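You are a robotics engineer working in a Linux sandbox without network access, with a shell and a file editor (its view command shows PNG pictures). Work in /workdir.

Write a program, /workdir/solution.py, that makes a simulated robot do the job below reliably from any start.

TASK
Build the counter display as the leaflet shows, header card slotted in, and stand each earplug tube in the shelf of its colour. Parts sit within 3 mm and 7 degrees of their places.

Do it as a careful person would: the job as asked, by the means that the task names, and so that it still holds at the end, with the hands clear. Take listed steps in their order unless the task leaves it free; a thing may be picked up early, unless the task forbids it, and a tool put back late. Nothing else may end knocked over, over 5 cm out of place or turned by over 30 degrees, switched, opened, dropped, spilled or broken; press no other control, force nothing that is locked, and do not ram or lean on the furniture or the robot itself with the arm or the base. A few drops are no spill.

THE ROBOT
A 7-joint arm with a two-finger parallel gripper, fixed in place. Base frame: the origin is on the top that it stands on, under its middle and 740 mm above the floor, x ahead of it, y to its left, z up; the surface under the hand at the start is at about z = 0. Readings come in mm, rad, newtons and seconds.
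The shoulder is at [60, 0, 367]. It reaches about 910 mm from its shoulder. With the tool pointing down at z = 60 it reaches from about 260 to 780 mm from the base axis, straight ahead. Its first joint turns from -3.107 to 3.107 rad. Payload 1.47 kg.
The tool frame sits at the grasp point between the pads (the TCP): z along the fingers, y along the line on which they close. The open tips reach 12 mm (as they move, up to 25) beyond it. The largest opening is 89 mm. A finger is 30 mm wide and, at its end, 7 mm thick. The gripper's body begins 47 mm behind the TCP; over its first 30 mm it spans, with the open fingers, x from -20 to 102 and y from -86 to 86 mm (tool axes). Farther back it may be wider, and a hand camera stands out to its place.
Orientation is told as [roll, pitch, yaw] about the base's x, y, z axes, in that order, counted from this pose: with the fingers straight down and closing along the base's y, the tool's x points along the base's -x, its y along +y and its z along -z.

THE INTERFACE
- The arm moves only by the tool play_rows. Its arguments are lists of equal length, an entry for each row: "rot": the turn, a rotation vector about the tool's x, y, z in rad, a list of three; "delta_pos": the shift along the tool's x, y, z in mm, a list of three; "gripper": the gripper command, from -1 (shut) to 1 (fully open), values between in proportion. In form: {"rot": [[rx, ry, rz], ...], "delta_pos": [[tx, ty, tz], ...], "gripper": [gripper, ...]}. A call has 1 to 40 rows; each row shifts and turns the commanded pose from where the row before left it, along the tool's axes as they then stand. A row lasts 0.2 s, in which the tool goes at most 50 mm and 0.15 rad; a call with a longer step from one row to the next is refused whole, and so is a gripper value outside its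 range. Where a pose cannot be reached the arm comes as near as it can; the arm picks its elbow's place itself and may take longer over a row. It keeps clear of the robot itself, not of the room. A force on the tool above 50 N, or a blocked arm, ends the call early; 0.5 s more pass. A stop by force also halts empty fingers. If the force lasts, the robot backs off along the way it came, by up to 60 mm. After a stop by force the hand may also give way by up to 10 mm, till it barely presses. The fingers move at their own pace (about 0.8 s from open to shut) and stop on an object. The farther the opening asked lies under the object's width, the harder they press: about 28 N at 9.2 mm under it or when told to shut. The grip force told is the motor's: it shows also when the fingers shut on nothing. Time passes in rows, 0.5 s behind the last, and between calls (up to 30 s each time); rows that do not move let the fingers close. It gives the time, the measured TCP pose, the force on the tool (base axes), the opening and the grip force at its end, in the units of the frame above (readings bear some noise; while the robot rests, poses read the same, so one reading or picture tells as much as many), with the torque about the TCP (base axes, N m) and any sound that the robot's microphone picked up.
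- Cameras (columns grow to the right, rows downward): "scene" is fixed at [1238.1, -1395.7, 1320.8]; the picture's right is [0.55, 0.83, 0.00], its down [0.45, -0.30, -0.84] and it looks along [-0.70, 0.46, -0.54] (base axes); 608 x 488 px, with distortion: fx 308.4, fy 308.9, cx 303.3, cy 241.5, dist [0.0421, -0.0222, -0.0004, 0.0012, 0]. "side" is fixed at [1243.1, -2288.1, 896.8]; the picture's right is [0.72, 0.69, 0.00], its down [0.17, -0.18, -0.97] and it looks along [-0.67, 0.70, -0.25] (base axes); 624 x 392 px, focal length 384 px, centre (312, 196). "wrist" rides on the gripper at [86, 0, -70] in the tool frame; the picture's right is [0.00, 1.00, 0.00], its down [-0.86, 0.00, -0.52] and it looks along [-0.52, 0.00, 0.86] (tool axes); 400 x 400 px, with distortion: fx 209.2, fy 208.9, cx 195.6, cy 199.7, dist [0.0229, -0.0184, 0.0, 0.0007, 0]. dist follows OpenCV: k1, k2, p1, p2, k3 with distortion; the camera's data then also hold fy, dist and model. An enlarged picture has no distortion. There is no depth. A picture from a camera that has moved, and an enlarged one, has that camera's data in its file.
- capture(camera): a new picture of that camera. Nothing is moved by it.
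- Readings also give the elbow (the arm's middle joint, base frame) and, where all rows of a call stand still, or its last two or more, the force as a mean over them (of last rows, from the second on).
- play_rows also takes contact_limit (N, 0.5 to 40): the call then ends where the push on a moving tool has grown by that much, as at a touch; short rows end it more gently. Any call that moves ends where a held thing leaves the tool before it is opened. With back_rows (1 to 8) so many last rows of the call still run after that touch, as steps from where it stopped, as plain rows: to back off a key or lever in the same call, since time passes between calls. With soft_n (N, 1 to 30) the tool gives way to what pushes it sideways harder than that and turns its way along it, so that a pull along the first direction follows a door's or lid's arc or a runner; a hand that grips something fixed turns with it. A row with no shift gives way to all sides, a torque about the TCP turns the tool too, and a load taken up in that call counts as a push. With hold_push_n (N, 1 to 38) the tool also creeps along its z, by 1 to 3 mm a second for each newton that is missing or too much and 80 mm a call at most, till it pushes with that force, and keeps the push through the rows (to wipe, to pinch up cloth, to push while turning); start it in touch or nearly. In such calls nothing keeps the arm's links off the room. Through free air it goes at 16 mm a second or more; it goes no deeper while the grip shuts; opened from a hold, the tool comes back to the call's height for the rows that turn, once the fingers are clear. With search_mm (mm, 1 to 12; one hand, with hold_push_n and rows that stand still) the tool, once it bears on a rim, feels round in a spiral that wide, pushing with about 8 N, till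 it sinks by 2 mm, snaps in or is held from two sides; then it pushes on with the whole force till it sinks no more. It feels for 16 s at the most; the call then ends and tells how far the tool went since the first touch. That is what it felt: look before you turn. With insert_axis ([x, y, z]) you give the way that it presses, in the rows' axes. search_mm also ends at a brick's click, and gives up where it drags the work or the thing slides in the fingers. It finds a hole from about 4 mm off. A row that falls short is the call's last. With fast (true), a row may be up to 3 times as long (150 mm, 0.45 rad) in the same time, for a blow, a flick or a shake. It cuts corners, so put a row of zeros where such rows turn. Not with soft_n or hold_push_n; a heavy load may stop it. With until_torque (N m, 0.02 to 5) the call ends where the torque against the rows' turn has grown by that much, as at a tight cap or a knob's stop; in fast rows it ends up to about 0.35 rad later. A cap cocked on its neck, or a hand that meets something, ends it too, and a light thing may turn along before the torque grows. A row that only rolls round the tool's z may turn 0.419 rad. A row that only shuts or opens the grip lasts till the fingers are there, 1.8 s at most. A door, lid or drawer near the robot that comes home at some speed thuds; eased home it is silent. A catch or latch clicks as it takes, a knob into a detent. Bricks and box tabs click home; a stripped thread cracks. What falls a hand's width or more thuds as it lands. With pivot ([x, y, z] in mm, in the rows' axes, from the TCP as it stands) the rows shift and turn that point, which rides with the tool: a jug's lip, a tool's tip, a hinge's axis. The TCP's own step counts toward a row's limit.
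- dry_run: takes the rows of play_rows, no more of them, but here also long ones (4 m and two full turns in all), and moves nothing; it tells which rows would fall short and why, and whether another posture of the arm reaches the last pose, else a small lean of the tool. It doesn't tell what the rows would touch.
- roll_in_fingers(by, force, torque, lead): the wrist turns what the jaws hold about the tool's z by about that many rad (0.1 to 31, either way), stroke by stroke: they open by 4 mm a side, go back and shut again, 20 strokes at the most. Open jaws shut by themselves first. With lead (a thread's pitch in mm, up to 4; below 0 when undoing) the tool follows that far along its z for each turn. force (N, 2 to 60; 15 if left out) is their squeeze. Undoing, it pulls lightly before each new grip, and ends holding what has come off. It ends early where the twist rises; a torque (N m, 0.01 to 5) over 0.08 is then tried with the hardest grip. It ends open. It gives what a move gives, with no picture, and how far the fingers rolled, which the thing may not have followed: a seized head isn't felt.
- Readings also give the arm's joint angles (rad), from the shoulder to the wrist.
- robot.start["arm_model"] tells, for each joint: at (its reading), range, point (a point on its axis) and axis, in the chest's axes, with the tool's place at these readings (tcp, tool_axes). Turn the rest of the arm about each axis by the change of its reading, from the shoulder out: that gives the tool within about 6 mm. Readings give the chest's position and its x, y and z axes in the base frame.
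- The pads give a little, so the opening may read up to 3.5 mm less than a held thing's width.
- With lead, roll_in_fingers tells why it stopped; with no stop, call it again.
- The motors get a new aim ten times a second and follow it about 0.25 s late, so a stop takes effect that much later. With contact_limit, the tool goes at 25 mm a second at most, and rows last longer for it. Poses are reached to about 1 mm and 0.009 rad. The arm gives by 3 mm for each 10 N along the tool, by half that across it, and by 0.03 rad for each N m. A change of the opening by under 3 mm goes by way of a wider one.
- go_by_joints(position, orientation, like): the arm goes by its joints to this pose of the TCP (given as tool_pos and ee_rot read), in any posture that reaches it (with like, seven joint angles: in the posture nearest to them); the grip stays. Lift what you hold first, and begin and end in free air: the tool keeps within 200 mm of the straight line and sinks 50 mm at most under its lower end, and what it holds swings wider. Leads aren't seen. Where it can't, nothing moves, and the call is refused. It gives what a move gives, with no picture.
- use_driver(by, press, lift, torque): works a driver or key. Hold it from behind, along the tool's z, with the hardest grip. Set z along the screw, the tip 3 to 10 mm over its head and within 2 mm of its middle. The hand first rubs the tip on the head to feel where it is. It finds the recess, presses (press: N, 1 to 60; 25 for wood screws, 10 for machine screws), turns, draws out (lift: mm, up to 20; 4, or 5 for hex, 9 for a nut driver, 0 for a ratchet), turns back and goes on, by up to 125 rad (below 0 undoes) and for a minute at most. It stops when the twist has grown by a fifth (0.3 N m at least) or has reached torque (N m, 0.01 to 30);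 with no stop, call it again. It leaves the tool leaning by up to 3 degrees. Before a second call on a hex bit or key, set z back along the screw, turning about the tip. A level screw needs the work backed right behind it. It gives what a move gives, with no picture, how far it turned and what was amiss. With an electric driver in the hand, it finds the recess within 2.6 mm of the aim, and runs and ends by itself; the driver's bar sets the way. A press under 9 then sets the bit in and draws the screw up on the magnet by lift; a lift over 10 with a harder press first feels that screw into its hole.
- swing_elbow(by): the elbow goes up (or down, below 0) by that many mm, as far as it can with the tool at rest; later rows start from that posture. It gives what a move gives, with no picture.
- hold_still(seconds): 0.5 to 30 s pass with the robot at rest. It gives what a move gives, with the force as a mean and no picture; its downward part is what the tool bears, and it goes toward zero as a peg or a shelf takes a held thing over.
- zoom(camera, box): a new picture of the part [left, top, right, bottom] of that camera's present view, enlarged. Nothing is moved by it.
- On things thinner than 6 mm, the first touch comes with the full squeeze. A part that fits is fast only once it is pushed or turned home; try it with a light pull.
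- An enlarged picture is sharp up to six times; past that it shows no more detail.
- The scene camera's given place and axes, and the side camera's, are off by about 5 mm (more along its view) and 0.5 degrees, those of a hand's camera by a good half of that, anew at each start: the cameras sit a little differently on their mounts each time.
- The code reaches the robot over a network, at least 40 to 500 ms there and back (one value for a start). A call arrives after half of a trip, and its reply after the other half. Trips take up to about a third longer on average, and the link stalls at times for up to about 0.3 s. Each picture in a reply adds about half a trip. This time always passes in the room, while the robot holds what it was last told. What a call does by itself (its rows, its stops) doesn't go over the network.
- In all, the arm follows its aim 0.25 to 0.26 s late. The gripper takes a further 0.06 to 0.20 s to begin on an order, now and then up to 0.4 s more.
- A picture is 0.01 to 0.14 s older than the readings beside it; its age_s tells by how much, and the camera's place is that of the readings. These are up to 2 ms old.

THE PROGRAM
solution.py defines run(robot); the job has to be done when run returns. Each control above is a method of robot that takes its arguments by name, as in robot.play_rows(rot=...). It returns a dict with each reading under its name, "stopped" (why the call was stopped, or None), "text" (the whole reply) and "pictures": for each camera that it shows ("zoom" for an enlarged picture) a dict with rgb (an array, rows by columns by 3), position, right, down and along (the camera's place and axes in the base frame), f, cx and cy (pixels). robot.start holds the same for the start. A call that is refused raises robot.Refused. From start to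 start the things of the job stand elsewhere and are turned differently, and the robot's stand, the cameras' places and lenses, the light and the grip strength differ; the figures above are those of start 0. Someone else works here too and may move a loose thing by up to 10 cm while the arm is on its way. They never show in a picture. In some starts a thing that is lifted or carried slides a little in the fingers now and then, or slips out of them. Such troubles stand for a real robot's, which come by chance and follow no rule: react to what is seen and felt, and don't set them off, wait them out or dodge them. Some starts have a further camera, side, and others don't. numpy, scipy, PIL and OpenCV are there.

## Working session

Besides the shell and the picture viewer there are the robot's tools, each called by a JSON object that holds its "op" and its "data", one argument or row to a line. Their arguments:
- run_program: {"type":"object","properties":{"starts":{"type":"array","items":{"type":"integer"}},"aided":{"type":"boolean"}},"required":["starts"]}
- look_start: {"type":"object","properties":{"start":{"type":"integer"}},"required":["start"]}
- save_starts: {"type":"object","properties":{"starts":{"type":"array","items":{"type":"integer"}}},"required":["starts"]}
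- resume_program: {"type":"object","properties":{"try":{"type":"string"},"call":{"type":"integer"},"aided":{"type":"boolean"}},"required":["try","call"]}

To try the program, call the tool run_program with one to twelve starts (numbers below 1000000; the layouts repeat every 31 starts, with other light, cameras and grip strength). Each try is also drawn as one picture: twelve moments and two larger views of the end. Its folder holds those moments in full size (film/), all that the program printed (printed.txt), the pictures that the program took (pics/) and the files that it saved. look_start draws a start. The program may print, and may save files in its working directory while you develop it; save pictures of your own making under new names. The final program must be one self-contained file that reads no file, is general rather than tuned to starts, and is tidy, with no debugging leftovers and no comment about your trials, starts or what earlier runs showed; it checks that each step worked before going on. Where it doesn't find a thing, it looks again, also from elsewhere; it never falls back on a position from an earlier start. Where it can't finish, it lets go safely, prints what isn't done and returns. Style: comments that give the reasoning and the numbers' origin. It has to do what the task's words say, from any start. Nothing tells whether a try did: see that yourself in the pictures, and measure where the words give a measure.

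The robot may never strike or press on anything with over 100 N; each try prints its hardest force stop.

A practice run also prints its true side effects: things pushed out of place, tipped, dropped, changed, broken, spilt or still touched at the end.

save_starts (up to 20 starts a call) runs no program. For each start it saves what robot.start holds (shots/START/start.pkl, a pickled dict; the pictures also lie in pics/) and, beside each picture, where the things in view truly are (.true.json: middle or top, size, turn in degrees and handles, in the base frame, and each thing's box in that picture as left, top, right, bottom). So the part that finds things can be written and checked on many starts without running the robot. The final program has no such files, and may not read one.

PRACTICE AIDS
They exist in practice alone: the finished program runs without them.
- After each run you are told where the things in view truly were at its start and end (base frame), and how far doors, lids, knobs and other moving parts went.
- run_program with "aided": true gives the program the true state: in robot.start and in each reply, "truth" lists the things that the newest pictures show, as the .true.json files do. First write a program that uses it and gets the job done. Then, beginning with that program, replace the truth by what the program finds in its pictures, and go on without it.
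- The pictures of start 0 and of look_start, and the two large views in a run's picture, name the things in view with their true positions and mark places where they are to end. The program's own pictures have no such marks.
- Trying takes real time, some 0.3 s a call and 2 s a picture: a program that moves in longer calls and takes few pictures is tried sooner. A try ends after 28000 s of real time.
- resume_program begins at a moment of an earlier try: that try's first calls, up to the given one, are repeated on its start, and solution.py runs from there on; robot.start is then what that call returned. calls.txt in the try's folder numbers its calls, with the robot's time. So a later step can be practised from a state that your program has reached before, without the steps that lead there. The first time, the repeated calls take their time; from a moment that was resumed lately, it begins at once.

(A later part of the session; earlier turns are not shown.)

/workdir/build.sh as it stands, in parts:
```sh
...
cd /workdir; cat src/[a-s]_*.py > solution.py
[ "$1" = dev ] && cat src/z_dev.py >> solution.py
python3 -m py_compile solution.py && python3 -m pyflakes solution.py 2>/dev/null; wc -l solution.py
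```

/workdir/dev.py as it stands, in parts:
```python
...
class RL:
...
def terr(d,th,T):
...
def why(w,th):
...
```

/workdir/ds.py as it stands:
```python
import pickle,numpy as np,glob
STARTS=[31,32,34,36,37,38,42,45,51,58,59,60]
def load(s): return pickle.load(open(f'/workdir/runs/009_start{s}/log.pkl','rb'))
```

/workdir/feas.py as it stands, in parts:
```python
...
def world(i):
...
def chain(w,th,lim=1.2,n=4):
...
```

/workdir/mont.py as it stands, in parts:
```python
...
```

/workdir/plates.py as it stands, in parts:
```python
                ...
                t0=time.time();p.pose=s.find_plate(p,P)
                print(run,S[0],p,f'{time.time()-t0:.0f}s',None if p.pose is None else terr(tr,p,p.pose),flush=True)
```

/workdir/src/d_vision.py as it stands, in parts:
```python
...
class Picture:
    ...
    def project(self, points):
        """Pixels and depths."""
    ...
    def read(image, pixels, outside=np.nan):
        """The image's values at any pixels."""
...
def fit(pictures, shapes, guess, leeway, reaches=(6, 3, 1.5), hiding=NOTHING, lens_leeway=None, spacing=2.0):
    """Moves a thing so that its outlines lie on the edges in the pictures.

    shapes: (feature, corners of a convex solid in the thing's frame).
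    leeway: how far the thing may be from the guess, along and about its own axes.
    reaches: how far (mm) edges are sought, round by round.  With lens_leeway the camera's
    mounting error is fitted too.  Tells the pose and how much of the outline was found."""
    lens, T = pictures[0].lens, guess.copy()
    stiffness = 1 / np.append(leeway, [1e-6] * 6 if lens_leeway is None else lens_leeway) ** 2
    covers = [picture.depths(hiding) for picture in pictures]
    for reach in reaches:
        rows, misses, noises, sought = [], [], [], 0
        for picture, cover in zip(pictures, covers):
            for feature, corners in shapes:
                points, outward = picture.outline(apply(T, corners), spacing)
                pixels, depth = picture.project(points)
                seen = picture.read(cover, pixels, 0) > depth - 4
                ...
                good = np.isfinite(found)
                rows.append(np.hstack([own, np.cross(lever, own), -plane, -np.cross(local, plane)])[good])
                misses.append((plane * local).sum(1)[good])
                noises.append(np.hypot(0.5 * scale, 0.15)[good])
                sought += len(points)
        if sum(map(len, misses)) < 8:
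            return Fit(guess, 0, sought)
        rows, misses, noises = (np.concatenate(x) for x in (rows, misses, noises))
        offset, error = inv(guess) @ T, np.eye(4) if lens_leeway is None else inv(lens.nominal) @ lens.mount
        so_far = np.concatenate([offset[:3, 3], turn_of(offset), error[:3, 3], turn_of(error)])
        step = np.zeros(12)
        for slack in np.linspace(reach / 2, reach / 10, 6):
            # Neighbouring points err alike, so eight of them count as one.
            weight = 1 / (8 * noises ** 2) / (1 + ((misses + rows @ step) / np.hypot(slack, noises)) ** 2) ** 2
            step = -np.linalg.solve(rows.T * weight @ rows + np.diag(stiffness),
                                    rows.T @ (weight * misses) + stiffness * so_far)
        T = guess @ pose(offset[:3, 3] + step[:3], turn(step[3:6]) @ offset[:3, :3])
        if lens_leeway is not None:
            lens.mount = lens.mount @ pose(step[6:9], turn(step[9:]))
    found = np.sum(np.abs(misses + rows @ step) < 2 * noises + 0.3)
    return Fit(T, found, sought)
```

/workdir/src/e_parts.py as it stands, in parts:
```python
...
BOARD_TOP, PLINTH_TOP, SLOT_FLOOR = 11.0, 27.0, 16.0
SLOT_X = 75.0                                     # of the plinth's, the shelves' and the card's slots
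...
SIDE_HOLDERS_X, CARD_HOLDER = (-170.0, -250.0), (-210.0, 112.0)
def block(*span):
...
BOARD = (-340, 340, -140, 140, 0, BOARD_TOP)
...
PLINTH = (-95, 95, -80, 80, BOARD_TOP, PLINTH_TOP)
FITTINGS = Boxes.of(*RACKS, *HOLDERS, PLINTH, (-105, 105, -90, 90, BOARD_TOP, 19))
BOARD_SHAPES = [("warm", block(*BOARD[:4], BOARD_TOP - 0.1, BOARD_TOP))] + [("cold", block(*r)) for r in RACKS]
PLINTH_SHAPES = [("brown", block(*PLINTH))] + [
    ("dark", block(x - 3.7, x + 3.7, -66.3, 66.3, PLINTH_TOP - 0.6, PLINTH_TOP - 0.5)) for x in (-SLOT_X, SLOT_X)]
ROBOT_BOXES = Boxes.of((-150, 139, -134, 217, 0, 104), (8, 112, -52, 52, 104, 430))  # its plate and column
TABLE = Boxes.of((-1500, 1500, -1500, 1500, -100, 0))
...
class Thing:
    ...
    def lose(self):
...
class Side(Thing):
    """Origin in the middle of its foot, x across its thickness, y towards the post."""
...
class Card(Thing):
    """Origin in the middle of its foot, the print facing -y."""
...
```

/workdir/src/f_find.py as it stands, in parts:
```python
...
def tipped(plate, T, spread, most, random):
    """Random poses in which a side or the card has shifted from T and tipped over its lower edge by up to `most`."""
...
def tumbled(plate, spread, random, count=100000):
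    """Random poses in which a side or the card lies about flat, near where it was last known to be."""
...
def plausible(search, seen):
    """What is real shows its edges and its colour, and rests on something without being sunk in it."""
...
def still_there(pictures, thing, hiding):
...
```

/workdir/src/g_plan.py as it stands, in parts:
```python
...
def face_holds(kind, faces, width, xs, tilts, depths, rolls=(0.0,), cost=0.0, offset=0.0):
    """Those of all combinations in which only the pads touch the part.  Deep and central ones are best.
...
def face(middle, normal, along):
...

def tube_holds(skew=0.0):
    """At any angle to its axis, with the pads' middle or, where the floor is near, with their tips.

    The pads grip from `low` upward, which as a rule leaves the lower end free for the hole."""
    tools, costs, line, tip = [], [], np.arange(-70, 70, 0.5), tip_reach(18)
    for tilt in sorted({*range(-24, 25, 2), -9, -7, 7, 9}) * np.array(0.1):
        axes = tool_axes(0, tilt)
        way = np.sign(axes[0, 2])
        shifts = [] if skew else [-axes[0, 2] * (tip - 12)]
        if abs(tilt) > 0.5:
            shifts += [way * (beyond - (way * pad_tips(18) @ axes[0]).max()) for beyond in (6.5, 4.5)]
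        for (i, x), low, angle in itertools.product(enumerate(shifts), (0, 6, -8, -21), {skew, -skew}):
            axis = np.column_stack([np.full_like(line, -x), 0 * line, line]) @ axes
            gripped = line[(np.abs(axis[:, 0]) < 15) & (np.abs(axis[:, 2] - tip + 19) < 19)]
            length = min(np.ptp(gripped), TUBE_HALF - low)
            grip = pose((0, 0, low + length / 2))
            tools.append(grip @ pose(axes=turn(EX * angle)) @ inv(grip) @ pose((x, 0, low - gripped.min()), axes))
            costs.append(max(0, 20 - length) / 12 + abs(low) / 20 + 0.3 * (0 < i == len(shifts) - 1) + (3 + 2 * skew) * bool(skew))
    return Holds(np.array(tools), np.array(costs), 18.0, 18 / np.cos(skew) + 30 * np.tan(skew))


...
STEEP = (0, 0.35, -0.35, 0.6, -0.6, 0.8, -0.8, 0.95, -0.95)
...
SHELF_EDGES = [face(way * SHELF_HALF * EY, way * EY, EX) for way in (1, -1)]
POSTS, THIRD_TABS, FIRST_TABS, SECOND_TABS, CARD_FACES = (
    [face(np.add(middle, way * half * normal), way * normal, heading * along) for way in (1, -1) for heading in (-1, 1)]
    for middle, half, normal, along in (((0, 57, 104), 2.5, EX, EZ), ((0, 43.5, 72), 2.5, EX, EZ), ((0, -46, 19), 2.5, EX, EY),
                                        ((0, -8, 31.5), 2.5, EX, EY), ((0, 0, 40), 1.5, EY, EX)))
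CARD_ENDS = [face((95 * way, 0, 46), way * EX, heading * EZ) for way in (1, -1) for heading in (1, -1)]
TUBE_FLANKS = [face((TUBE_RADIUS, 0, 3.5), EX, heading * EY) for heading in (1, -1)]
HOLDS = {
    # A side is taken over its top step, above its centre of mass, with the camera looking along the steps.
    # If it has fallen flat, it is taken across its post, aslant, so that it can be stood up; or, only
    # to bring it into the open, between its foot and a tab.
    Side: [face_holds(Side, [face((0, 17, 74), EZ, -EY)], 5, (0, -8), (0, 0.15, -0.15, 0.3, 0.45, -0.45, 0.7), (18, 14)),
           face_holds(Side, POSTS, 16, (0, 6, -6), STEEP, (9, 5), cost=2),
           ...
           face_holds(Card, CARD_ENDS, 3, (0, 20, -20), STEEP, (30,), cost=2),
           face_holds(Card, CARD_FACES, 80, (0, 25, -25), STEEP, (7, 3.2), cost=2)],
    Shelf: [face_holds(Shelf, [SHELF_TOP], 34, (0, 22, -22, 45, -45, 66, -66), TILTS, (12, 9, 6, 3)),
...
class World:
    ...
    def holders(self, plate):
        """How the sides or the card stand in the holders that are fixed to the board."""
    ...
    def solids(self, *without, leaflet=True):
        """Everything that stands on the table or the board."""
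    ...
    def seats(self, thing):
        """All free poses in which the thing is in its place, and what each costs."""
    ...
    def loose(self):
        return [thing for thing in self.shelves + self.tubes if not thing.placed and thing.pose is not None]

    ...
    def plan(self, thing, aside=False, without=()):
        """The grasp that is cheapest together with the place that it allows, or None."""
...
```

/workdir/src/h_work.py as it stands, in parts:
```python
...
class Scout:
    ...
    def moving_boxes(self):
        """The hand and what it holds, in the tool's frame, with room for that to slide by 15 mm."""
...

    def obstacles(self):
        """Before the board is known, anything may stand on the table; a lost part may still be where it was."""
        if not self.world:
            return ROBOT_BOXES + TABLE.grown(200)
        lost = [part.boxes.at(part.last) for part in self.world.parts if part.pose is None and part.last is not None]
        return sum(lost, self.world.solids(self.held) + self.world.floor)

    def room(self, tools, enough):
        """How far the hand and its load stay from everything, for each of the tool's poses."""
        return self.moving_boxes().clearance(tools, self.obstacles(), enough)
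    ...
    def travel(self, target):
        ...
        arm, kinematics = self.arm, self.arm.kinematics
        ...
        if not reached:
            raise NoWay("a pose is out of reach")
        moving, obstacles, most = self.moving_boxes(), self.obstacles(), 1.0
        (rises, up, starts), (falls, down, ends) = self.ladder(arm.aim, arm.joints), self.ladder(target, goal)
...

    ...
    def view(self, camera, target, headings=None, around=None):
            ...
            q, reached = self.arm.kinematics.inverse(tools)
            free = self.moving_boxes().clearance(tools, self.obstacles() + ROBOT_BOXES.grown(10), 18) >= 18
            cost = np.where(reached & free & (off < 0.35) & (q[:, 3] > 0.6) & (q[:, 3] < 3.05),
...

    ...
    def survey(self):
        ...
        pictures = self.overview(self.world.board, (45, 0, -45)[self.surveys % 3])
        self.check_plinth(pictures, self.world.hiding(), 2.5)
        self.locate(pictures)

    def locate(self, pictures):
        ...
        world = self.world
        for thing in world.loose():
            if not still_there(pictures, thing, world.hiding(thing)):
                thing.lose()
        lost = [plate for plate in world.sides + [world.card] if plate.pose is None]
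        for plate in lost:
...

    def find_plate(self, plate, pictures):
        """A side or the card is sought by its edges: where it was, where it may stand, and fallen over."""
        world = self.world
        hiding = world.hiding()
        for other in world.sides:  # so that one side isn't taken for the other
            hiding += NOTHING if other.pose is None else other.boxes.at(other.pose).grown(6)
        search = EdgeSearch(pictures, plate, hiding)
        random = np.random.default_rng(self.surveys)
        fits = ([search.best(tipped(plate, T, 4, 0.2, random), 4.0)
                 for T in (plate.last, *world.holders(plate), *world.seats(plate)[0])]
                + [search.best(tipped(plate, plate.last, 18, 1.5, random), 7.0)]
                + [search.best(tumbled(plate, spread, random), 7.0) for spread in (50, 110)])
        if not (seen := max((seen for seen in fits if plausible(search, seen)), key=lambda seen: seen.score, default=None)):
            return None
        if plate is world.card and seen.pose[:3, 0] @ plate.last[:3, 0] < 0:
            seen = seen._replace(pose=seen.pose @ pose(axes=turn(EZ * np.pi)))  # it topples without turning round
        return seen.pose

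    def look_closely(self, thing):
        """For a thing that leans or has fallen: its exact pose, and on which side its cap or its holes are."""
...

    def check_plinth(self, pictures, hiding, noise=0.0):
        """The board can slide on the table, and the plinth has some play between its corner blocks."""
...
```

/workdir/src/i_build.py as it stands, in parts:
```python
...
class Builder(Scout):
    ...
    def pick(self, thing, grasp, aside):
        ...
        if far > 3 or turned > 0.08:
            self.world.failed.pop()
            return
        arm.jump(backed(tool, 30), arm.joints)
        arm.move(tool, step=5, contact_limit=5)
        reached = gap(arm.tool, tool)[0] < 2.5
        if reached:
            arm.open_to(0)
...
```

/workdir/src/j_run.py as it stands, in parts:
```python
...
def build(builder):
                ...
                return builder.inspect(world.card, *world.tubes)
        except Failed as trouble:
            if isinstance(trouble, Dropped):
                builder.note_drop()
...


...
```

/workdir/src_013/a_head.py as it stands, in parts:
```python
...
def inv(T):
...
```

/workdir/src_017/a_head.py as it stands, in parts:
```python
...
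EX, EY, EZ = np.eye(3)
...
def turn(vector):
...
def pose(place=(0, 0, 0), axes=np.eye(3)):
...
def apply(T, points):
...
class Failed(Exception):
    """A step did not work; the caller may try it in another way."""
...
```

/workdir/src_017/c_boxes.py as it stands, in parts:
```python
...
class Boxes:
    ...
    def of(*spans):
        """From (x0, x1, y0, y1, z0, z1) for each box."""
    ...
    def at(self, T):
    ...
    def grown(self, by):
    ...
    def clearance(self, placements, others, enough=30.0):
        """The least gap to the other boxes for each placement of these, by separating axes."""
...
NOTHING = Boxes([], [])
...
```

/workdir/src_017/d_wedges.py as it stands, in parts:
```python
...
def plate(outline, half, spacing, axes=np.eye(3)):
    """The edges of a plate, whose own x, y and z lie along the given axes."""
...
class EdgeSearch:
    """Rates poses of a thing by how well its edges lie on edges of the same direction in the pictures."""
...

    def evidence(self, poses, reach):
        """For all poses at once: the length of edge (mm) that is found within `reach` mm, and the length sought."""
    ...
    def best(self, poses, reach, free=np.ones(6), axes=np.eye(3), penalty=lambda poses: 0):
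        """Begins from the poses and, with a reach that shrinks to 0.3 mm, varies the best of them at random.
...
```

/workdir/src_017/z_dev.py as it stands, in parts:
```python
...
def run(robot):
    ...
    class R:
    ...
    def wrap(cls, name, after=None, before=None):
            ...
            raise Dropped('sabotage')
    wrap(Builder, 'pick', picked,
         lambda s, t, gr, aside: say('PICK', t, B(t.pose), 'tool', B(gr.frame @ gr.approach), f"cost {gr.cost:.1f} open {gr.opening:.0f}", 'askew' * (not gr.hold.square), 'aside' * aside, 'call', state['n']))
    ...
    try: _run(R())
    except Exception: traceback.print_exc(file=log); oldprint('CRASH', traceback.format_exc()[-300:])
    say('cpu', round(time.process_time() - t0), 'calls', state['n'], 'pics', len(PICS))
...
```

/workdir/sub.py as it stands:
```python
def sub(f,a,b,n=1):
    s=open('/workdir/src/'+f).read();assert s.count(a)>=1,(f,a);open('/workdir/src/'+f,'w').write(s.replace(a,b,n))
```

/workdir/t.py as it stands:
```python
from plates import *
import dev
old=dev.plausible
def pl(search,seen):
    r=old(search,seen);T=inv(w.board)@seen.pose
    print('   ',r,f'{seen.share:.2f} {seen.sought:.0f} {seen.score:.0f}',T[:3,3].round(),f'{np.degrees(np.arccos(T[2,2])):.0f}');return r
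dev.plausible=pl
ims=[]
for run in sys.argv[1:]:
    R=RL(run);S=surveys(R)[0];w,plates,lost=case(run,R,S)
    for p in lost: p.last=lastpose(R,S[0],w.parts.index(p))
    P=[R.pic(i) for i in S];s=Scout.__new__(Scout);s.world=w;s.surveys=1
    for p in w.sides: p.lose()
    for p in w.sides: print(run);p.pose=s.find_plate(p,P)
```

```bash
cd /workdir && cat > t2.py <<'E'
from sub import sub
sub('d_wedges.py','''    def evidence(self, poses, reach):''','''    def ignore(self, solids):
        """The outlines of these convex solids are accounted for, and are no sign of the thing."""
        for (picture, cover), corners in itertools.product(zip(self.pictures, self.covers), solids):
            pixels, depth = picture.project(corners)
            if depth.min() > 15:
                cv2.polylines(cover, [cv2.convexHull(pixels.round().astype(np.int32))], True, 0, 3)

    def evidence(self, poses, reach):''')
sub('h_work.py','''        random = np.random.default_rng(self.surveys)
''','''        search.ignore(apply(world.board, FIXED_OUTLINES))
        random = np.random.default_rng(self.surveys)
''')
sub('e_parts.py','''ROBOT_BOXES = Boxes.of((-150''','''FIXED_OUTLINES = np.array([*(FITTINGS + Boxes.of(BOARD)).corners(), *(corners for _, corners in PLINTH_SHAPES),
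                           *(block(x - 3.7, x + 3.7, -66.3, 66.3, 21, 21) for x in SIDE_HOLDERS_X)])
ROBOT_BOXES = Boxes.of((-150''')
E
python3 t2.py; (python3 t.py 017_start65 017_start72 > o0.txt 2>&1 & python3 t.py 017_start77 017_start75 > o1.txt 2>&1; wait); paste o0.txt o1.txt | expand -t 60
```

```text
017_start65                                                 017_start77
    False 0.06 1052 -22 [-168.   12.   12.] 9                   False 0.10 1748 40 [-182.   -1.   12.] 15
    False 0.06 1051 -23 [-168.   10.   10.] 9                   False 0.10 1738 41 [-185.    3.   12.] 11
    True 0.26 974 179 [-248.   -1.   12.] 8                     True 0.26 1393 251 [-250.    0.   10.] 8
    False 0.01 1667 -110 [71.  0. 16.] 13                       False 0.03 1602 -87 [74. -4.  7.] 11
    False 0.06 1719 -36 [-75.   4.  12.] 3                      False 0.02 1521 -84 [-79.   3.  17.] 15
    True 0.30 1380 302 [-185.   12.   13.] 36                   True 0.34 2032 531 [-168.   -1.   19.] 44
    False 0.17 1564 144 [-167.   10.   33.] 68                  True 0.34 2020 529 [-168.   -1.   19.] 45
    True 0.26 1009 184 [-32. 245.  18.] 89                      False 0.13 4231 209 [ -56. -184.   23.] 86
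017_start65                                                 017_start77
    True 0.29 835 176 [-248.   -1.   12.] 9                     True 0.33 966 239 [-251.    0.   10.] 7
    False 0.06 1048 -23 [-166.   11.   13.] 10                  False 0.07 1083 -14 [-179.   -3.    7.] 8
    True 0.29 845 178 [-249.   -1.   11.] 9                     True 0.33 962 237 [-250.    0.   11.] 8
    False 0.02 1673 -109 [70. -0. 16.] 14                       False 0.02 1603 -90 [74. -5.  6.] 10
    False 0.06 1797 -40 [-77.   5.  14.] 4                      False 0.03 1600 -87 [-74.   8.  13.] 4
    True 0.29 826 177 [-248.   -1.   12.] 9                     True 0.33 963 242 [-250.    0.   11.] 8
    False 0.16 606 50 [-224.   54.   14.] 97                    False 0.18 1905 186 [-211.  -41.   89.] 85
    False 0.14 1839 113 [-93. 230.  28.] 94                     False 0.19 2512 284 [200.  83.  24.] 98
017_start72                                                 017_start75
    False 0.04 1478 -63 [-160.   -2.   15.] 13                  False 0.05 926 -29 [-176.    9.    4.] 16
    False 0.04 1716 -63 [-162.   -1.   18.] 18                  False 0.05 898 -24 [-177.    8.    2.] 16
    True 0.22 1312 187 [-247.   -0.   11.] 11                   True 0.34 999 261 [-250.    0.   11.] 0
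    False 0.01 1347 -89 [70.  4. 16.] 12                        False 0.02 1709 -108 [79.  3. 16.] 17
    False 0.03 2056 -94 [-79.   5.  15.] 6                      False 0.04 1670 -66 [-75.   3.  18.] 4
    True 0.31 2115 480 [-181.   21.   16.] 56                   True 0.27 3181 604 [-194.  -19.   19.] 84
    True 0.23 2137 328 [-178.   19.   22.] 58                   True 0.33 3079 773 [-194.  -19.   25.] 89
    True 0.22 1372 193 [-36. 237.  23.] 86                      True 0.33 3072 774 [-194.  -19.   24.] 89
017_start72                                                 017_start75
    True 0.24 1150 182 [-248.   -0.   11.] 9                    True 0.34 1000 261 [-249.   -0.   11.] 0
    False 0.05 1612 -44 [-159.   -3.   18.] 15                  False 0.04 977 -35 [-173.   12.    2.] 14
    True 0.23 1205 181 [-246.   -1.   11.] 11                   True 0.34 1000 263 [-249.    0.   11.] 0
    False 0.02 1345 -87 [70.  3. 16.] 12                        False 0.02 1709 -108 [79.  3. 16.] 17
    False 0.03 1872 -97 [-73.   8.  14.] 3                      False 0.04 1670 -66 [-75.   3.  18.] 4
    True 0.24 1150 185 [-249.   -0.   10.] 9                    True 0.34 989 259 [-250.    0.   11.] 0
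    False 0.16 922 70 [-267.   19.   14.] 103                   False 0.26 2388 429 [-194.  -20.   28.] 89
    False 0.10 3933 94 [-119.  158.   70.] 90                   False 0.27 2191 424 [-194.  -20.   28.] 89
```

```bash
cd /workdir && cat > t2.py <<'E'
from sub import sub
sub('e_parts.py','''FIXED_OUTLINES = np.array([*(FITTINGS + Boxes.of(BOARD)).corners(), *(corners for _, corners in PLINTH_SHAPES),
                           *(block(x - 3.7, x + 3.7, -66.3, 66.3, 21, 21) for x in SIDE_HOLDERS_X)])
''','')
sub('e_parts.py','''PLINTH_SHAPES = [("brown", block(*PLINTH))] + [
    ("dark", block(x - 3.7, x + 3.7, -66.3, 66.3, PLINTH_TOP - 0.6, PLINTH_TOP - 0.5)) for x in (-SLOT_X, SLOT_X)]
''','''SLOTS = Boxes.of(*[(x - 3.7, x + 3.7, -66.3, 66.3, top - 0.6, top - 0.5)  # their mouths: the plinth's, then the holders'
                   for top, places in ((PLINTH_TOP, (-SLOT_X, SLOT_X)), (21, SIDE_HOLDERS_X)) for x in places])
PLINTH_SHAPES = [("brown", block(*PLINTH))] + [("dark", mouth) for mouth in SLOTS.corners()[:2]]
''')
old=open('src/h_work.py').read();a=old.index('    def find_plate(');b=old.index('    def look_closely(')
sub('h_work.py',old[a:b],'''    def find_plate(self, plate, pictures):
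        """A side or the card is sought by its edges: first where it was or may stand, then toppled or lying anywhere near."""
        world, random = self.world, np.random.default_rng(self.surveys)
        hiding = world.hiding()
        for other in world.sides:  # so that one side isn't taken for the other
            hiding += NOTHING if other.pose is None else other.boxes.at(other.pose).grown(4)
        search = EdgeSearch(pictures, plate, hiding)
        search.ignore((world.hiding() + SLOTS.at(world.board)).corners())
        standing = [tipped(plate, T, 4, 0.2, random) for T in (plate.last, *world.holders(plate), *world.seats(plate)[0])]
        fallen = [tipped(plate, plate.last, 18, 1.5, random), tumbled(plate, 50, random), tumbled(plate, 110, random)]
        for guesses, reach in ((standing, 4.0), (fallen, 7.0)):
            if fits := [seen for seen in (search.best(poses, reach) for poses in guesses) if plausible(search, seen)]:
                T = max(fits, key=lambda seen: seen.score).pose
                turned_round = plate is world.card and T[:3, 0] @ plate.last[:3, 0] < 0
                return T @ pose(axes=turn(EZ * np.pi * turned_round))  # the card topples without turning round
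        return None

''')
sub('h_work.py','''        for thing in world.loose():
            if not still_there(pictures, thing, world.hiding(thing)):
                thing.lose()
''','''        for thing in world.parts + world.tubes:
            if thing.pose is not None and not thing.placed and not still_there(pictures, thing, world.hiding(thing)):
                thing.lose()
''')
E
python3 t2.py; (python3 plates.py 017_start6 > o0.txt 2>&1 & python3 plates.py 017_start7 > o1.txt 2>&1; wait); cat o0.txt o1.txt | grep -v still| sed 's/array//; s/np.float64//; s/\([0-9]\.[0-9][0-9]\)[0-9]*/\1/g'
```

```text
017_start62 18 wood side 13s (([-0.03,  0.84, -1.91]), (8.99), 8)
017_start62 18 wood side 27s (([0.13, 0.29, 1.2 ]), (86.98), 87)
017_start62 124 header card 5s (([  0.98, -29.44,  17.73]), (6.34), 69)
017_start64 15 wood side 14s (([ 0.17, -0.2 , -0.71]), (7.30), 8)
017_start64 15 wood side 28s (([-0.13, -0.23,  2.36]), (42.85), 44)
017_start64 139 header card 4s (([-33.04, -18.7 ,  31.42]), (17.29), 110)
017_start65 24 wood side 14s (([ 0.2 ,  0.31, -1.55]), (7.66), 8)
017_start65 24 wood side 28s (([-1.42, -0.08, -0.68]), (38.75), 34)
017_start70 24 wood side 25s (([ 2.08, -2.4 ,  2.14]), (96.93), 97)
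017_start70 63 header card 13s (([-0.83,  0.92, -1.32]), (92.94), 94)
017_start71 15 wood side 14s (([ 0.31,  0.17, -0.84]), (7.89), 8)
017_start71 15 wood side 28s (([0.63, 0.34, 1.58]), (28.81), 29)
017_start72 18 wood side 14s (([ 0.8 , -0.06, -1.3 ]), (9.87), 9)
017_start72 18 wood side 14s (([ 2.78, -4.46,  5.61]), (10.54), 9)
017_start75 18 wood side 29s (([0.  , 0.26, 1.78]), (88.65), 90)
017_start75 73 header card 13s (([0.62, 1.18, 0.2 ]), (90.39), 90)
017_start77 15 wood side 14s (([-0.41,  0.59, -1.  ]), (8.47), 9)
017_start77 15 wood side 13s (([ 4.24, -1.64,  5.2 ]), (11.66), 9)
017_start77 90 header card 13s (([-0.51,  1.44, -0.35]), (89.10), 90)
```

```bash
cd /workdir && cat > t2.py <<'E'
from sub import sub
old=open('src/h_work.py').read();a=old.index('        standing = [tipped(');b=old.index('    def look_closely(')
sub('h_work.py',old[a:b],'''        standing = (plate.last, *world.holders(plate), *world.seats(plate)[0])
        fits = ([search.best(tipped(plate, T, 4, 0.2, random), 4.0) for T in standing]
                + [search.best(tipped(plate, plate.last, 18, 1.5, random), 7.0)]
                + [search.best(tumbled(plate, spread, random), 7.0) for spread in (50, 110)])
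        if not (fits := [seen for seen in fits if plausible(search, seen)]):
            return None
        T = max(fits, key=lambda seen: seen.score).pose
        turned_round = plate is world.card and T[:3, 0] @ plate.last[:3, 0] < 0
        return T @ pose(axes=turn(EZ * np.pi * turned_round))  # the card topples without turning round

''')
sub('h_work.py','grown(4)','grown(6)')
sub('h_work.py','first where it was or may stand, then toppled or lying anywhere near','where it was or may stand, toppled from there, and lying anywhere near')
E
python3 t2.py; (python3 plates.py 017_start6 > o0.txt 2>&1 & python3 plates.py 017_start7 > o1.txt 2>&1; wait); cat o0.txt o1.txt | grep -v still| sed 's/array//; s/np.float64//; s/\([0-9]\.[0-9][0-9]\)[0-9]*/\1/g'
```

```text
017_start62 18 wood side 30s (([-0.01,  0.35,  1.49]), (87.53), 87)
017_start62 18 wood side 28s (([-0.01,  0.96, -1.78]), (7.73), 8)
017_start62 124 header card 11s (([ 0.07,  0.08, -0.79]), (70.19), 69)
017_start64 15 wood side 25s (([-0.39,  0.85,  0.97]), (44.45), 44)
017_start64 15 wood side 24s (([ 0.45, -0.61,  0.13]), (7.51), 8)
017_start64 139 header card 10s (([-0.3 ,  0.14,  1.41]), (109.43), 110)
017_start65 24 wood side 25s (([-0.44,  0.07, -0.72]), (36.01), 34)
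017_start65 24 wood side 26s (([ 0.06,  0.47, -1.89]), (7.41), 8)
017_start70 24 wood side 27s (([ 1.98, -2.29,  1.9 ]), (96.91), 97)
017_start70 63 header card 13s (([-0.95,  0.61, -2.03]), (91.06), 94)
017_start71 15 wood side 26s (([ 0.04,  0.57, -0.29]), (28.40), 29)
017_start71 15 wood side 23s (([ 0.17,  0.  , -0.84]), (6.69), 8)
017_start72 18 wood side 24s (([ 0.55, -0.15,  0.38]), (53.30), 53)
017_start72 18 wood side 26s (([ 0.56,  0.33, -0.68]), (11.17), 9)
017_start75 18 wood side 26s (([-0.18,  0.27,  1.47]), (89.09), 90)
017_start75 73 header card 12s (([0.55, 1.06, 0.39]), (90.48), 90)
017_start77 15 wood side 27s (([0.34, 0.37, 0.21]), (45.07), 45)
017_start77 15 wood side 26s (([-0.38,  0.52, -0.99]), (7.78), 9)
017_start77 90 header card 13s (([-0.6 ,  1.53, -0.4 ]), (88.96), 90)
```

```bash
cd /workdir && python3 - <<'E'
s=open('plates.py').read()
s=s.replace("terr(tr,p,p.pose),flush=True)\n","terr(tr,p,p.pose),flush=True)\n            pickle.dump([p.pose for p in plates],open(f'v/pl_{run}_{S[0]}.pkl','wb'))\n")
open('plates.py','w').write(s)
E
(python3 plates.py 017_start6 > o0.txt 2>&1 & python3 plates.py 017_start7 > o1.txt 2>&1; wait); cat feas.py; cat > t3.py <<'E'
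from dev import *
def Bs(w,T):
    L=inv(w.board)@T;return f"{L[:3,3].round()} t{np.degrees(np.arccos(np.clip(abs(L[2,2]),0,1))):.0f}"
def loadw(f):
    run,i=f[5:-4].rsplit('_',1);R=RL(run);i=int(i)
    j=i+8
    while R.L[j]['tag'].startswith('survey') and j<len(R.L)-1 and R.L[j]['tag']!='survey': j+=1
    w=R.world(j)
    for p,T in zip(w.sides+[w.card],pickle.load(open(f,'rb'))): p.pose=T
    return w
if __name__=='__main__':
  for f in sorted(glob.glob('v/pl_*'+sys.argv[1]+'*.pkl')):
    w=loadw(f);print(f)
    for p in w.sides+[w.card]:
        if p.placed or (p is w.card and not w.sides[0].placed): continue
        t0=time.time();g=w.plan(p)
        print('  ',p,Bs(w,p.pose),None if not g else f"cost {g.cost:.1f} w{g.hold.width} tool {Bs(w,g.frame@g.approach)}",f'{time.time()-t0:.0f}s')
        if not g: why(w,p)
E
(python3 t3.py start6 > o0.txt 2>&1 & python3 t3.py start7 > o1.txt 2>&1; wait); cat o0.txt o1.txt
```

```text
from dev import *
import json
def world(i):
    th={}
    for f in glob.glob(f'shots/{i}/pics/*.true.json'):
        for t in json.load(open(f))['things']: th[(t['name'],tuple(t['centre']))]=t
    th=list(th.values());s=pickle.load(open(f'shots/{i}/start.pkl','rb'))
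    h=[t for t in th if t['name'] in('display plinth','display board','header card')][0]
    B=level(0,0,np.radians(h['yaw']));B[:2,3]=np.array(h['centre'][:2])-(B[:2,:2]@([-210,112] if h['name']=='header card' else [0,0]))
    l=[t for t in th if t['name']=='display leaflet']
    L=level(*l[0]['centre'][:2],np.radians(l[0]['yaw']))@level(0,-77,0) if l else B@level(0,174,0)
    w=World(Kinematics(s),B);w.follow(L,COLOURS)
    sh=[t for t in th if t['name']=='display shelf'];tu=[t for t in th if t['name']=='earplug tube']
    for S,t in zip(w.shelves,sh):
        S.pose=level(*t['centre'][:2],np.radians(t['yaw']),t['centre'][2]-.5*(t['centre'][2] in(8,19)));a=np.radians(t.get('tilt',0))
        if a>0:
            opts=[S.pose@pose(axes=turn(e*a*g)) for g in(1,-1) for e in((EX,) if a>.2 else (EY,))]
            S.pose=max(opts,key=lambda T:S.boxes.clearance([T],w.floor+w.solids(*w.shelves))[0])
    for S,t in zip(w.tubes,tu):
        a=np.radians(t.get('tilt',0));S.pose=level(*t['centre'][:2],np.radians(t['yaw']),t['centre'][2])
        if a>1.5: S.pose=S.pose@pose(axes=turn(EY*a*np.random.choice([1,-1])))
        elif a>0: S.pose=pose(S.pose[:3,3],B[:3,:3]@turn(-EX*a))
        S.pose=S.pose@pose((0,0,-3.5))
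    return w
def desc(w,T):
    return f"{np.round(apply(inv(w.board),T[:3,3])).astype(int)} l{np.arccos(min(1,-T[2,2])):.2f}".replace('  ',' ').replace('  ',' ')
def chain(w,th,lim=1.2,n=4):
    o=[]
    for k in range(n):
        t0=time.time();g=w.plan(th)
        if g is None: o.append(f'NONE {th} {np.round(apply(inv(w.board),th.pose[:3,3]))}');return o,False
        pl,c=w.best_place(th,g.hold,w.seats(th),lambda:w.spots(th,LIES[type(th)]),w.solids(th))
        if g.cost>lim: o.append(f"{th} {desc(w,g.frame@g.approach)} c{g.cost:.1f} o{g.opening:.0f}>{'F' if pl.final else 'S'} {desc(w,pl.pose@g.hold.tool)} {time.time()-t0:.0f}s")
        th.pose=pl.pose if pl.final or np.isfinite(pl.within) else w.resting(th,pl.pose)
        if pl.final:
            th.placed=True
            pass
            return o,True
    return o+['LOOP'],False
if __name__=='__main__':
  for i in [int(a) for a in sys.argv[1:]] or range(31):
    np.random.seed(i);w=world(i);o=[];t0=time.time()
    for th in w.parts+w.tubes:
        if th.pose is None: continue
        x,ok=chain(w,th,3.5);o+=x
        if not ok: th.pose=w.seats(th)[0][0];th.placed=True
    print(i,round(time.time()-t0),' | '.join(o),flush=True)
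v/pl_017_start62_124.pkl
   header card [-212.  122.   13.] t70 None 0s
  w 80 room -11.1 0 0 [];
v/pl_017_start62_18.pkl
   wood side [-124.  -13.   24.] t88 cost 19.3 w38 tool [-147.  -65.   49.] t8 8s
   wood side [-250.    1.   10.] t8 cost 0.6 w5 tool [-261.   22.   92.] t12 0s
v/pl_017_start64_139.pkl
   header card [-183.  105.   30.] t71 None 0s
  w 80 room 7.2 0 0 [];
v/pl_017_start64_15.pkl
   wood side [-206.   12.   14.] t44 None 0s
  w 5 room -19.2 0 0 [];  w 16 room -1.6 0 0 [];  w 43 room -1.5 0 0 [];  w 38 room 0.6 0 0 [];  w 63 room -3.7 0 0 [];
   wood side [-250.   -1.   12.] t8 cost 0.3 w5 tool [-261.   17.   91.] t8 0s
v/pl_017_start65_24.pkl
   wood side [-185.   12.   13.] t36 cost 5.7 w43 tool [-223.   55.   98.] t1 2s
   wood side [-251.    1.   10.] t7 cost 1.0 w5 tool [-261.   17.   90.] t7 0s
v/pl_017_start70_24.pkl
   wood side [-249.   -2.   27.] t83 cost 4.6 w16 tool [-372.   62.   34.] t41 1s
   header card [-210.  112.   11.] t0 cost 0.0 w3 tool [-210.  112.   91.] t0 0s
v/pl_017_start70_63.pkl
   header card [-214.   87.   21.] t89 cost 13.0 w80 tool [-221.  129.   35.] t55 1s
v/pl_017_start71_15.pkl
   wood side [-195.    5.   12.] t28 cost 2.9 w43 tool [-224.   46.  101.] t7 1s
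   wood side [-251.    0.   11.] t7 cost 4.1 w16 tool [-292.   56.  137.] t42 0s
v/pl_017_start72_18.pkl
   wood side [-183.   21.   14.] t53 None 0s
  w 5 room -17.5 0 0 [];  w 16 room -8.3 0 0 [];  w 43 room 0.5 0 0 [];  w 38 room -13.4 0 0 [];  w 63 room -12.7 0 0 [];
   wood side [-247.   -0.   12.] t11 cost 0.0 w5 tool [-262.   17.   91.] t11 0s
v/pl_017_start75_18.pkl
   wood side [-194.  -20.   24.] t89 None 0s
  w 16 room -14.2 0 0 [];  w 43 room -15.7 0 0 [];  w 38 room -16.8 0 0 [];  w 63 room 0.9 0 0 [];
   wood side [-250.   -0.   11.] t0 cost 0.6 w5 tool [-250.   13.   94.] t9 0s
v/pl_017_start75_73.pkl
   header card [-182.  115.   26.] t90 cost 18.1 w80 tool [-197.   76.   44.] t56 1s
v/pl_017_start77_15.pkl
   wood side [-168.   -0.   19.] t45 cost 2.9 w43 tool [-218.   43.   98.] t10 1s
   wood side [-251.    0.   11.] t8 cost 0.3 w5 tool [-262.   14.   92.] t12 0s
v/pl_017_start77_90.pkl
   header card [-204.  140.   22.] t89 cost 13.9 w80 tool [-215.  100.   38.] t55 1s
```

```bash
cd /workdir && cat > t2.py <<'E'
from sub import sub
sub('d_vision.py','''    lens, T = pictures[0].lens, guess.copy()
''','''    T, lens = guess.copy(), lens_leeway and pictures[0].lens
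''')
sub('d_vision.py','''np.append(leeway, [1e-6] * 6 if lens_leeway is None else lens_leeway) ** 2''','''np.append(leeway, lens_leeway or [1e-6] * 6) ** 2''')
sub('d_vision.py','''np.eye(4) if lens_leeway is None else inv(lens.nominal) @ lens.mount''','''inv(lens.nominal) @ lens.mount if lens else np.eye(4)''')
sub('d_vision.py','''        if lens_leeway is not None:
''','''        if lens:
''')
sub('h_work.py','''    def obstacles(self):
        """Before the board is known, anything may stand on the table; a lost part may still be where it was."""
        if not self.world:
            return ROBOT_BOXES + TABLE.grown(200)
        lost = [part.boxes.at(part.last) for part in self.world.parts if part.pose is None and part.last is not None]
        return sum(lost, self.world.solids(self.held) + self.world.floor)
''','''    def obstacles(self):
        """Before the board is known, anything may stand on the table."""
        return self.world.solids(self.held) + self.world.floor if self.world else ROBOT_BOXES + TABLE.grown(200)

    def ghosts(self):
        """A lost part may still be about where it was."""
        parts = self.world.parts if self.world else ()
        return sum((part.boxes.at(part.last) for part in parts if part.pose is None and part.last is not None), NOTHING)
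''')
sub('h_work.py','moving, obstacles, most = self.moving_boxes(), self.obstacles(), 1.0','moving, obstacles, most = self.moving_boxes(), self.obstacles() + self.ghosts(), 1.0')
sub('h_work.py','self.obstacles() + ROBOT_BOXES.grown(10), 18)','self.obstacles() + self.ghosts() + ROBOT_BOXES.grown(10), 18)')
sub('h_work.py','''        self.check_plinth(pictures, self.world.hiding(), 2.5)
''','''        if len(pictures) < 3:
            raise Failed("the hand can't get over the board")
        self.check_plinth(pictures, self.world.hiding(), 2.5)
''')
sub('g_plan.py','''POSTS, THIRD_TABS, FIRST_TABS, SECOND_TABS, CARD_FACES = (''','''POSTS, THIRD_TABS, FIRST_TABS, SECOND_TABS, CARD_FACES, CARD_WINGS = (''')
sub('g_plan.py','''((0, 0, 40), 1.5, EY, EX)))''','''((0, 0, 40), 1.5, EY, EX), ((0, 0, 46), 1.5, EY, EX)))''')
sub('g_plan.py','''           face_holds(Card, CARD_FACES, 80, (0, 25, -25), STEEP, (7, 3.2), cost=2)],''','''           face_holds(Card, CARD_FACES, 80, (0, 25, -25), STEEP, (12, 7, 3.2), cost=1),
           face_holds(Card, CARD_WINGS, 68, (69, -69, 78, -78), STEEP, (12, 7, 3.2), cost=-2)],''')
sub('i_build.py','''        self.world.failed.pop()

    def note_drop''','''        self.world.failed.pop()
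        # Whatever leant on it has fallen.
        self.stale |= any(thing.boxes.clearance([thing.pose], other.boxes.at(other.pose), 3)[0] < 2
                          for other in self.world.loose() if other is not thing)

    def note_drop''')
sub('g_plan.py','''        return [thing for thing in self.shelves + self.tubes if not thing.placed and thing.pose is not None]''','''        return [thing for thing in self.parts + self.tubes if not thing.placed and thing.pose is not None]''')
sub('h_work.py','''        for thing in world.parts + world.tubes:
            if thing.pose is not None and not thing.placed and not still_there(pictures, thing, world.hiding(thing)):
''','''        for thing in world.loose():
            if not still_there(pictures, thing, world.hiding(thing)):
''')
E
python3 t2.py; grep -n "loose()" src/*.py; python3 t3.py start62_124; python3 t3.py start64_139;  python3 t3.py start7[057]_[679]
```

```text
src/g_plan.py:262:        for thing in self.loose():
src/h_work.py:168:        for thing in world.loose():
src/i_build.py:69:                          for other in self.world.loose() if other is not thing)
src/j_run.py:23:        near = sorted((other for other in world.loose() if other is not thing),
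v/pl_017_start62_124.pkl
   header card [-212.  122.   13.] t70 cost 15.7 w68 tool [-292.  158.   49.] t39 1s
v/pl_017_start64_139.pkl
   header card [-183.  105.   30.] t71 cost 22.0 w68 tool [-263.  156.   36.] t38 1s
v/pl_017_start70_63.pkl
   header card [-214.   87.   21.] t89 cost 12.5 w68 tool [-291.  145.   36.] t55 1s
v/pl_017_start75_73.pkl
   header card [-182.  115.   26.] t90 cost 13.9 w68 tool [-278.   73.   40.] t56 1s
v/pl_017_start77_90.pkl
   header card [-204.  140.   22.] t89 cost 12.5 w68 tool [-287.   92.   40.] t55 1s
```

```bash
cd /workdir && cat > t2.py <<'E'
from sub import sub
old=open('src/g_plan.py').read();a=old.index('POSTS, THIRD_TABS');b=old.index('CARD_ENDS = ')
sub('g_plan.py',old[a:b],'''POSTS, THIRD_TABS = (flanks(Side, (0, y, z), EZ) for y, z in ((57, 104), (43.5, 72)))
FIRST_TABS, SECOND_TABS = (flanks(Side, (0, y, z), EY) for y, z in ((-46, 19), (-8, 31.5)))
CARD_FACES, CARD_WINGS = flanks(Card, (0, 0, 40), EX), flanks(Card, (72, 0, 46), EX) + flanks(Card, (-72, 0, 46), EX)
''')
sub('g_plan.py','''def tube_holds(''','''def flanks(kind, middle, along):
    """The two faces of a side or the card round a point, each with the hand either way round."""
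    half = kind.corners[-1] @ kind.normal
    return [face(middle + way * half * kind.normal, way * kind.normal, heading * along)
            for way in (1, -1) for heading in (-1, 1)]


def tube_holds(''')
sub('g_plan.py','CARD_WINGS, 68, (69, -69, 78, -78), STEEP, (12, 7, 3.2), cost=-2)','CARD_WINGS, 68, (0, 6, -6), STEEP, (12, 7, 3.2), cost=1)')
E
python3 t2.py; cat > t4.py <<'E'
from t3 import *
from feas import chain
print(Side.corners[-1],Card.corners[-1],[len(h.tools) for h in HOLDS[Card]])
for f in sorted(glob.glob('v/pl_*.pkl')):
    w=loadw(f)
    if w.sides[0].placed: print(f,*chain(w,w.card)[0],sep='\n   ')
E
python3 t4.py
```

```text
[  2.5 -65.   33. ] [-95.    1.5  80. ] [62, 108, 300, 468]
v/pl_017_start62_124.pkl
   header card [-289 158 49] l0.69 c15.7 o81>S [-204 90 183] l0.97 1s
   header card [-166 112 124] l0.77 c2.0 o16>F [-17 56 178] l0.80 1s
v/pl_017_start64_139.pkl
   header card [-272 155 37] l0.67 c21.6 o81>S [-192 -6 195] l0.97 1s
   header card [-181 0 119] l0.62 c12.4 o89>S [-210 101 119] l0.62 2s
   header card [-166 112 124] l0.77 c2.0 o16>F [-18 57 178] l0.80 1s
v/pl_017_start70_24.pkl
v/pl_017_start70_63.pkl
   header card [-294 145 36] l0.96 c12.5 o81>S [-216 130 193] l0.62 2s
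   header card [-255 112 120] l0.97 c1.8 o16>F [-13 57 179] l0.60 1s
v/pl_017_start75_73.pkl
   header card [-278 73 40] l0.99 c13.1 o81>S [-204 130 199] l0.62 1s
   header card [-166 112 124] l0.77 c2.0 o16>F [-18 58 178] l0.80 1s
v/pl_017_start77_90.pkl
   header card [-290 92 40] l0.96 c12.5 o81>S [-204 130 193] l0.62 2s
   header card [-166 112 124] l0.77 c2.0 o16>F [-18 56 178] l0.80 1s
```

```bash
cd /workdir && cat > t2.py <<'E'
from sub import sub
sub('z_dev.py','''    wrap(Builder, 'pick', picked,''','''    def early(s, *a):
        if MODE == 'plates' and s.world.card.placed: raise RuntimeError('CARD DONE')
    wrap(Builder, 'pick', None, early)
    wrap(Builder, 'pick', picked,''')
sub('z_dev.py',"traceback.format_exc()[-300:]","traceback.format_exc()[-80:]")
sub('j_run.py','''    except Failed as trouble:
        print(f"Stopped''','''    except (Failed, robot.Refused) as trouble:
        print(f"Stopped''')
E
python3 t2.py; ./build.sh dev
```

```text
2023 solution.py
```

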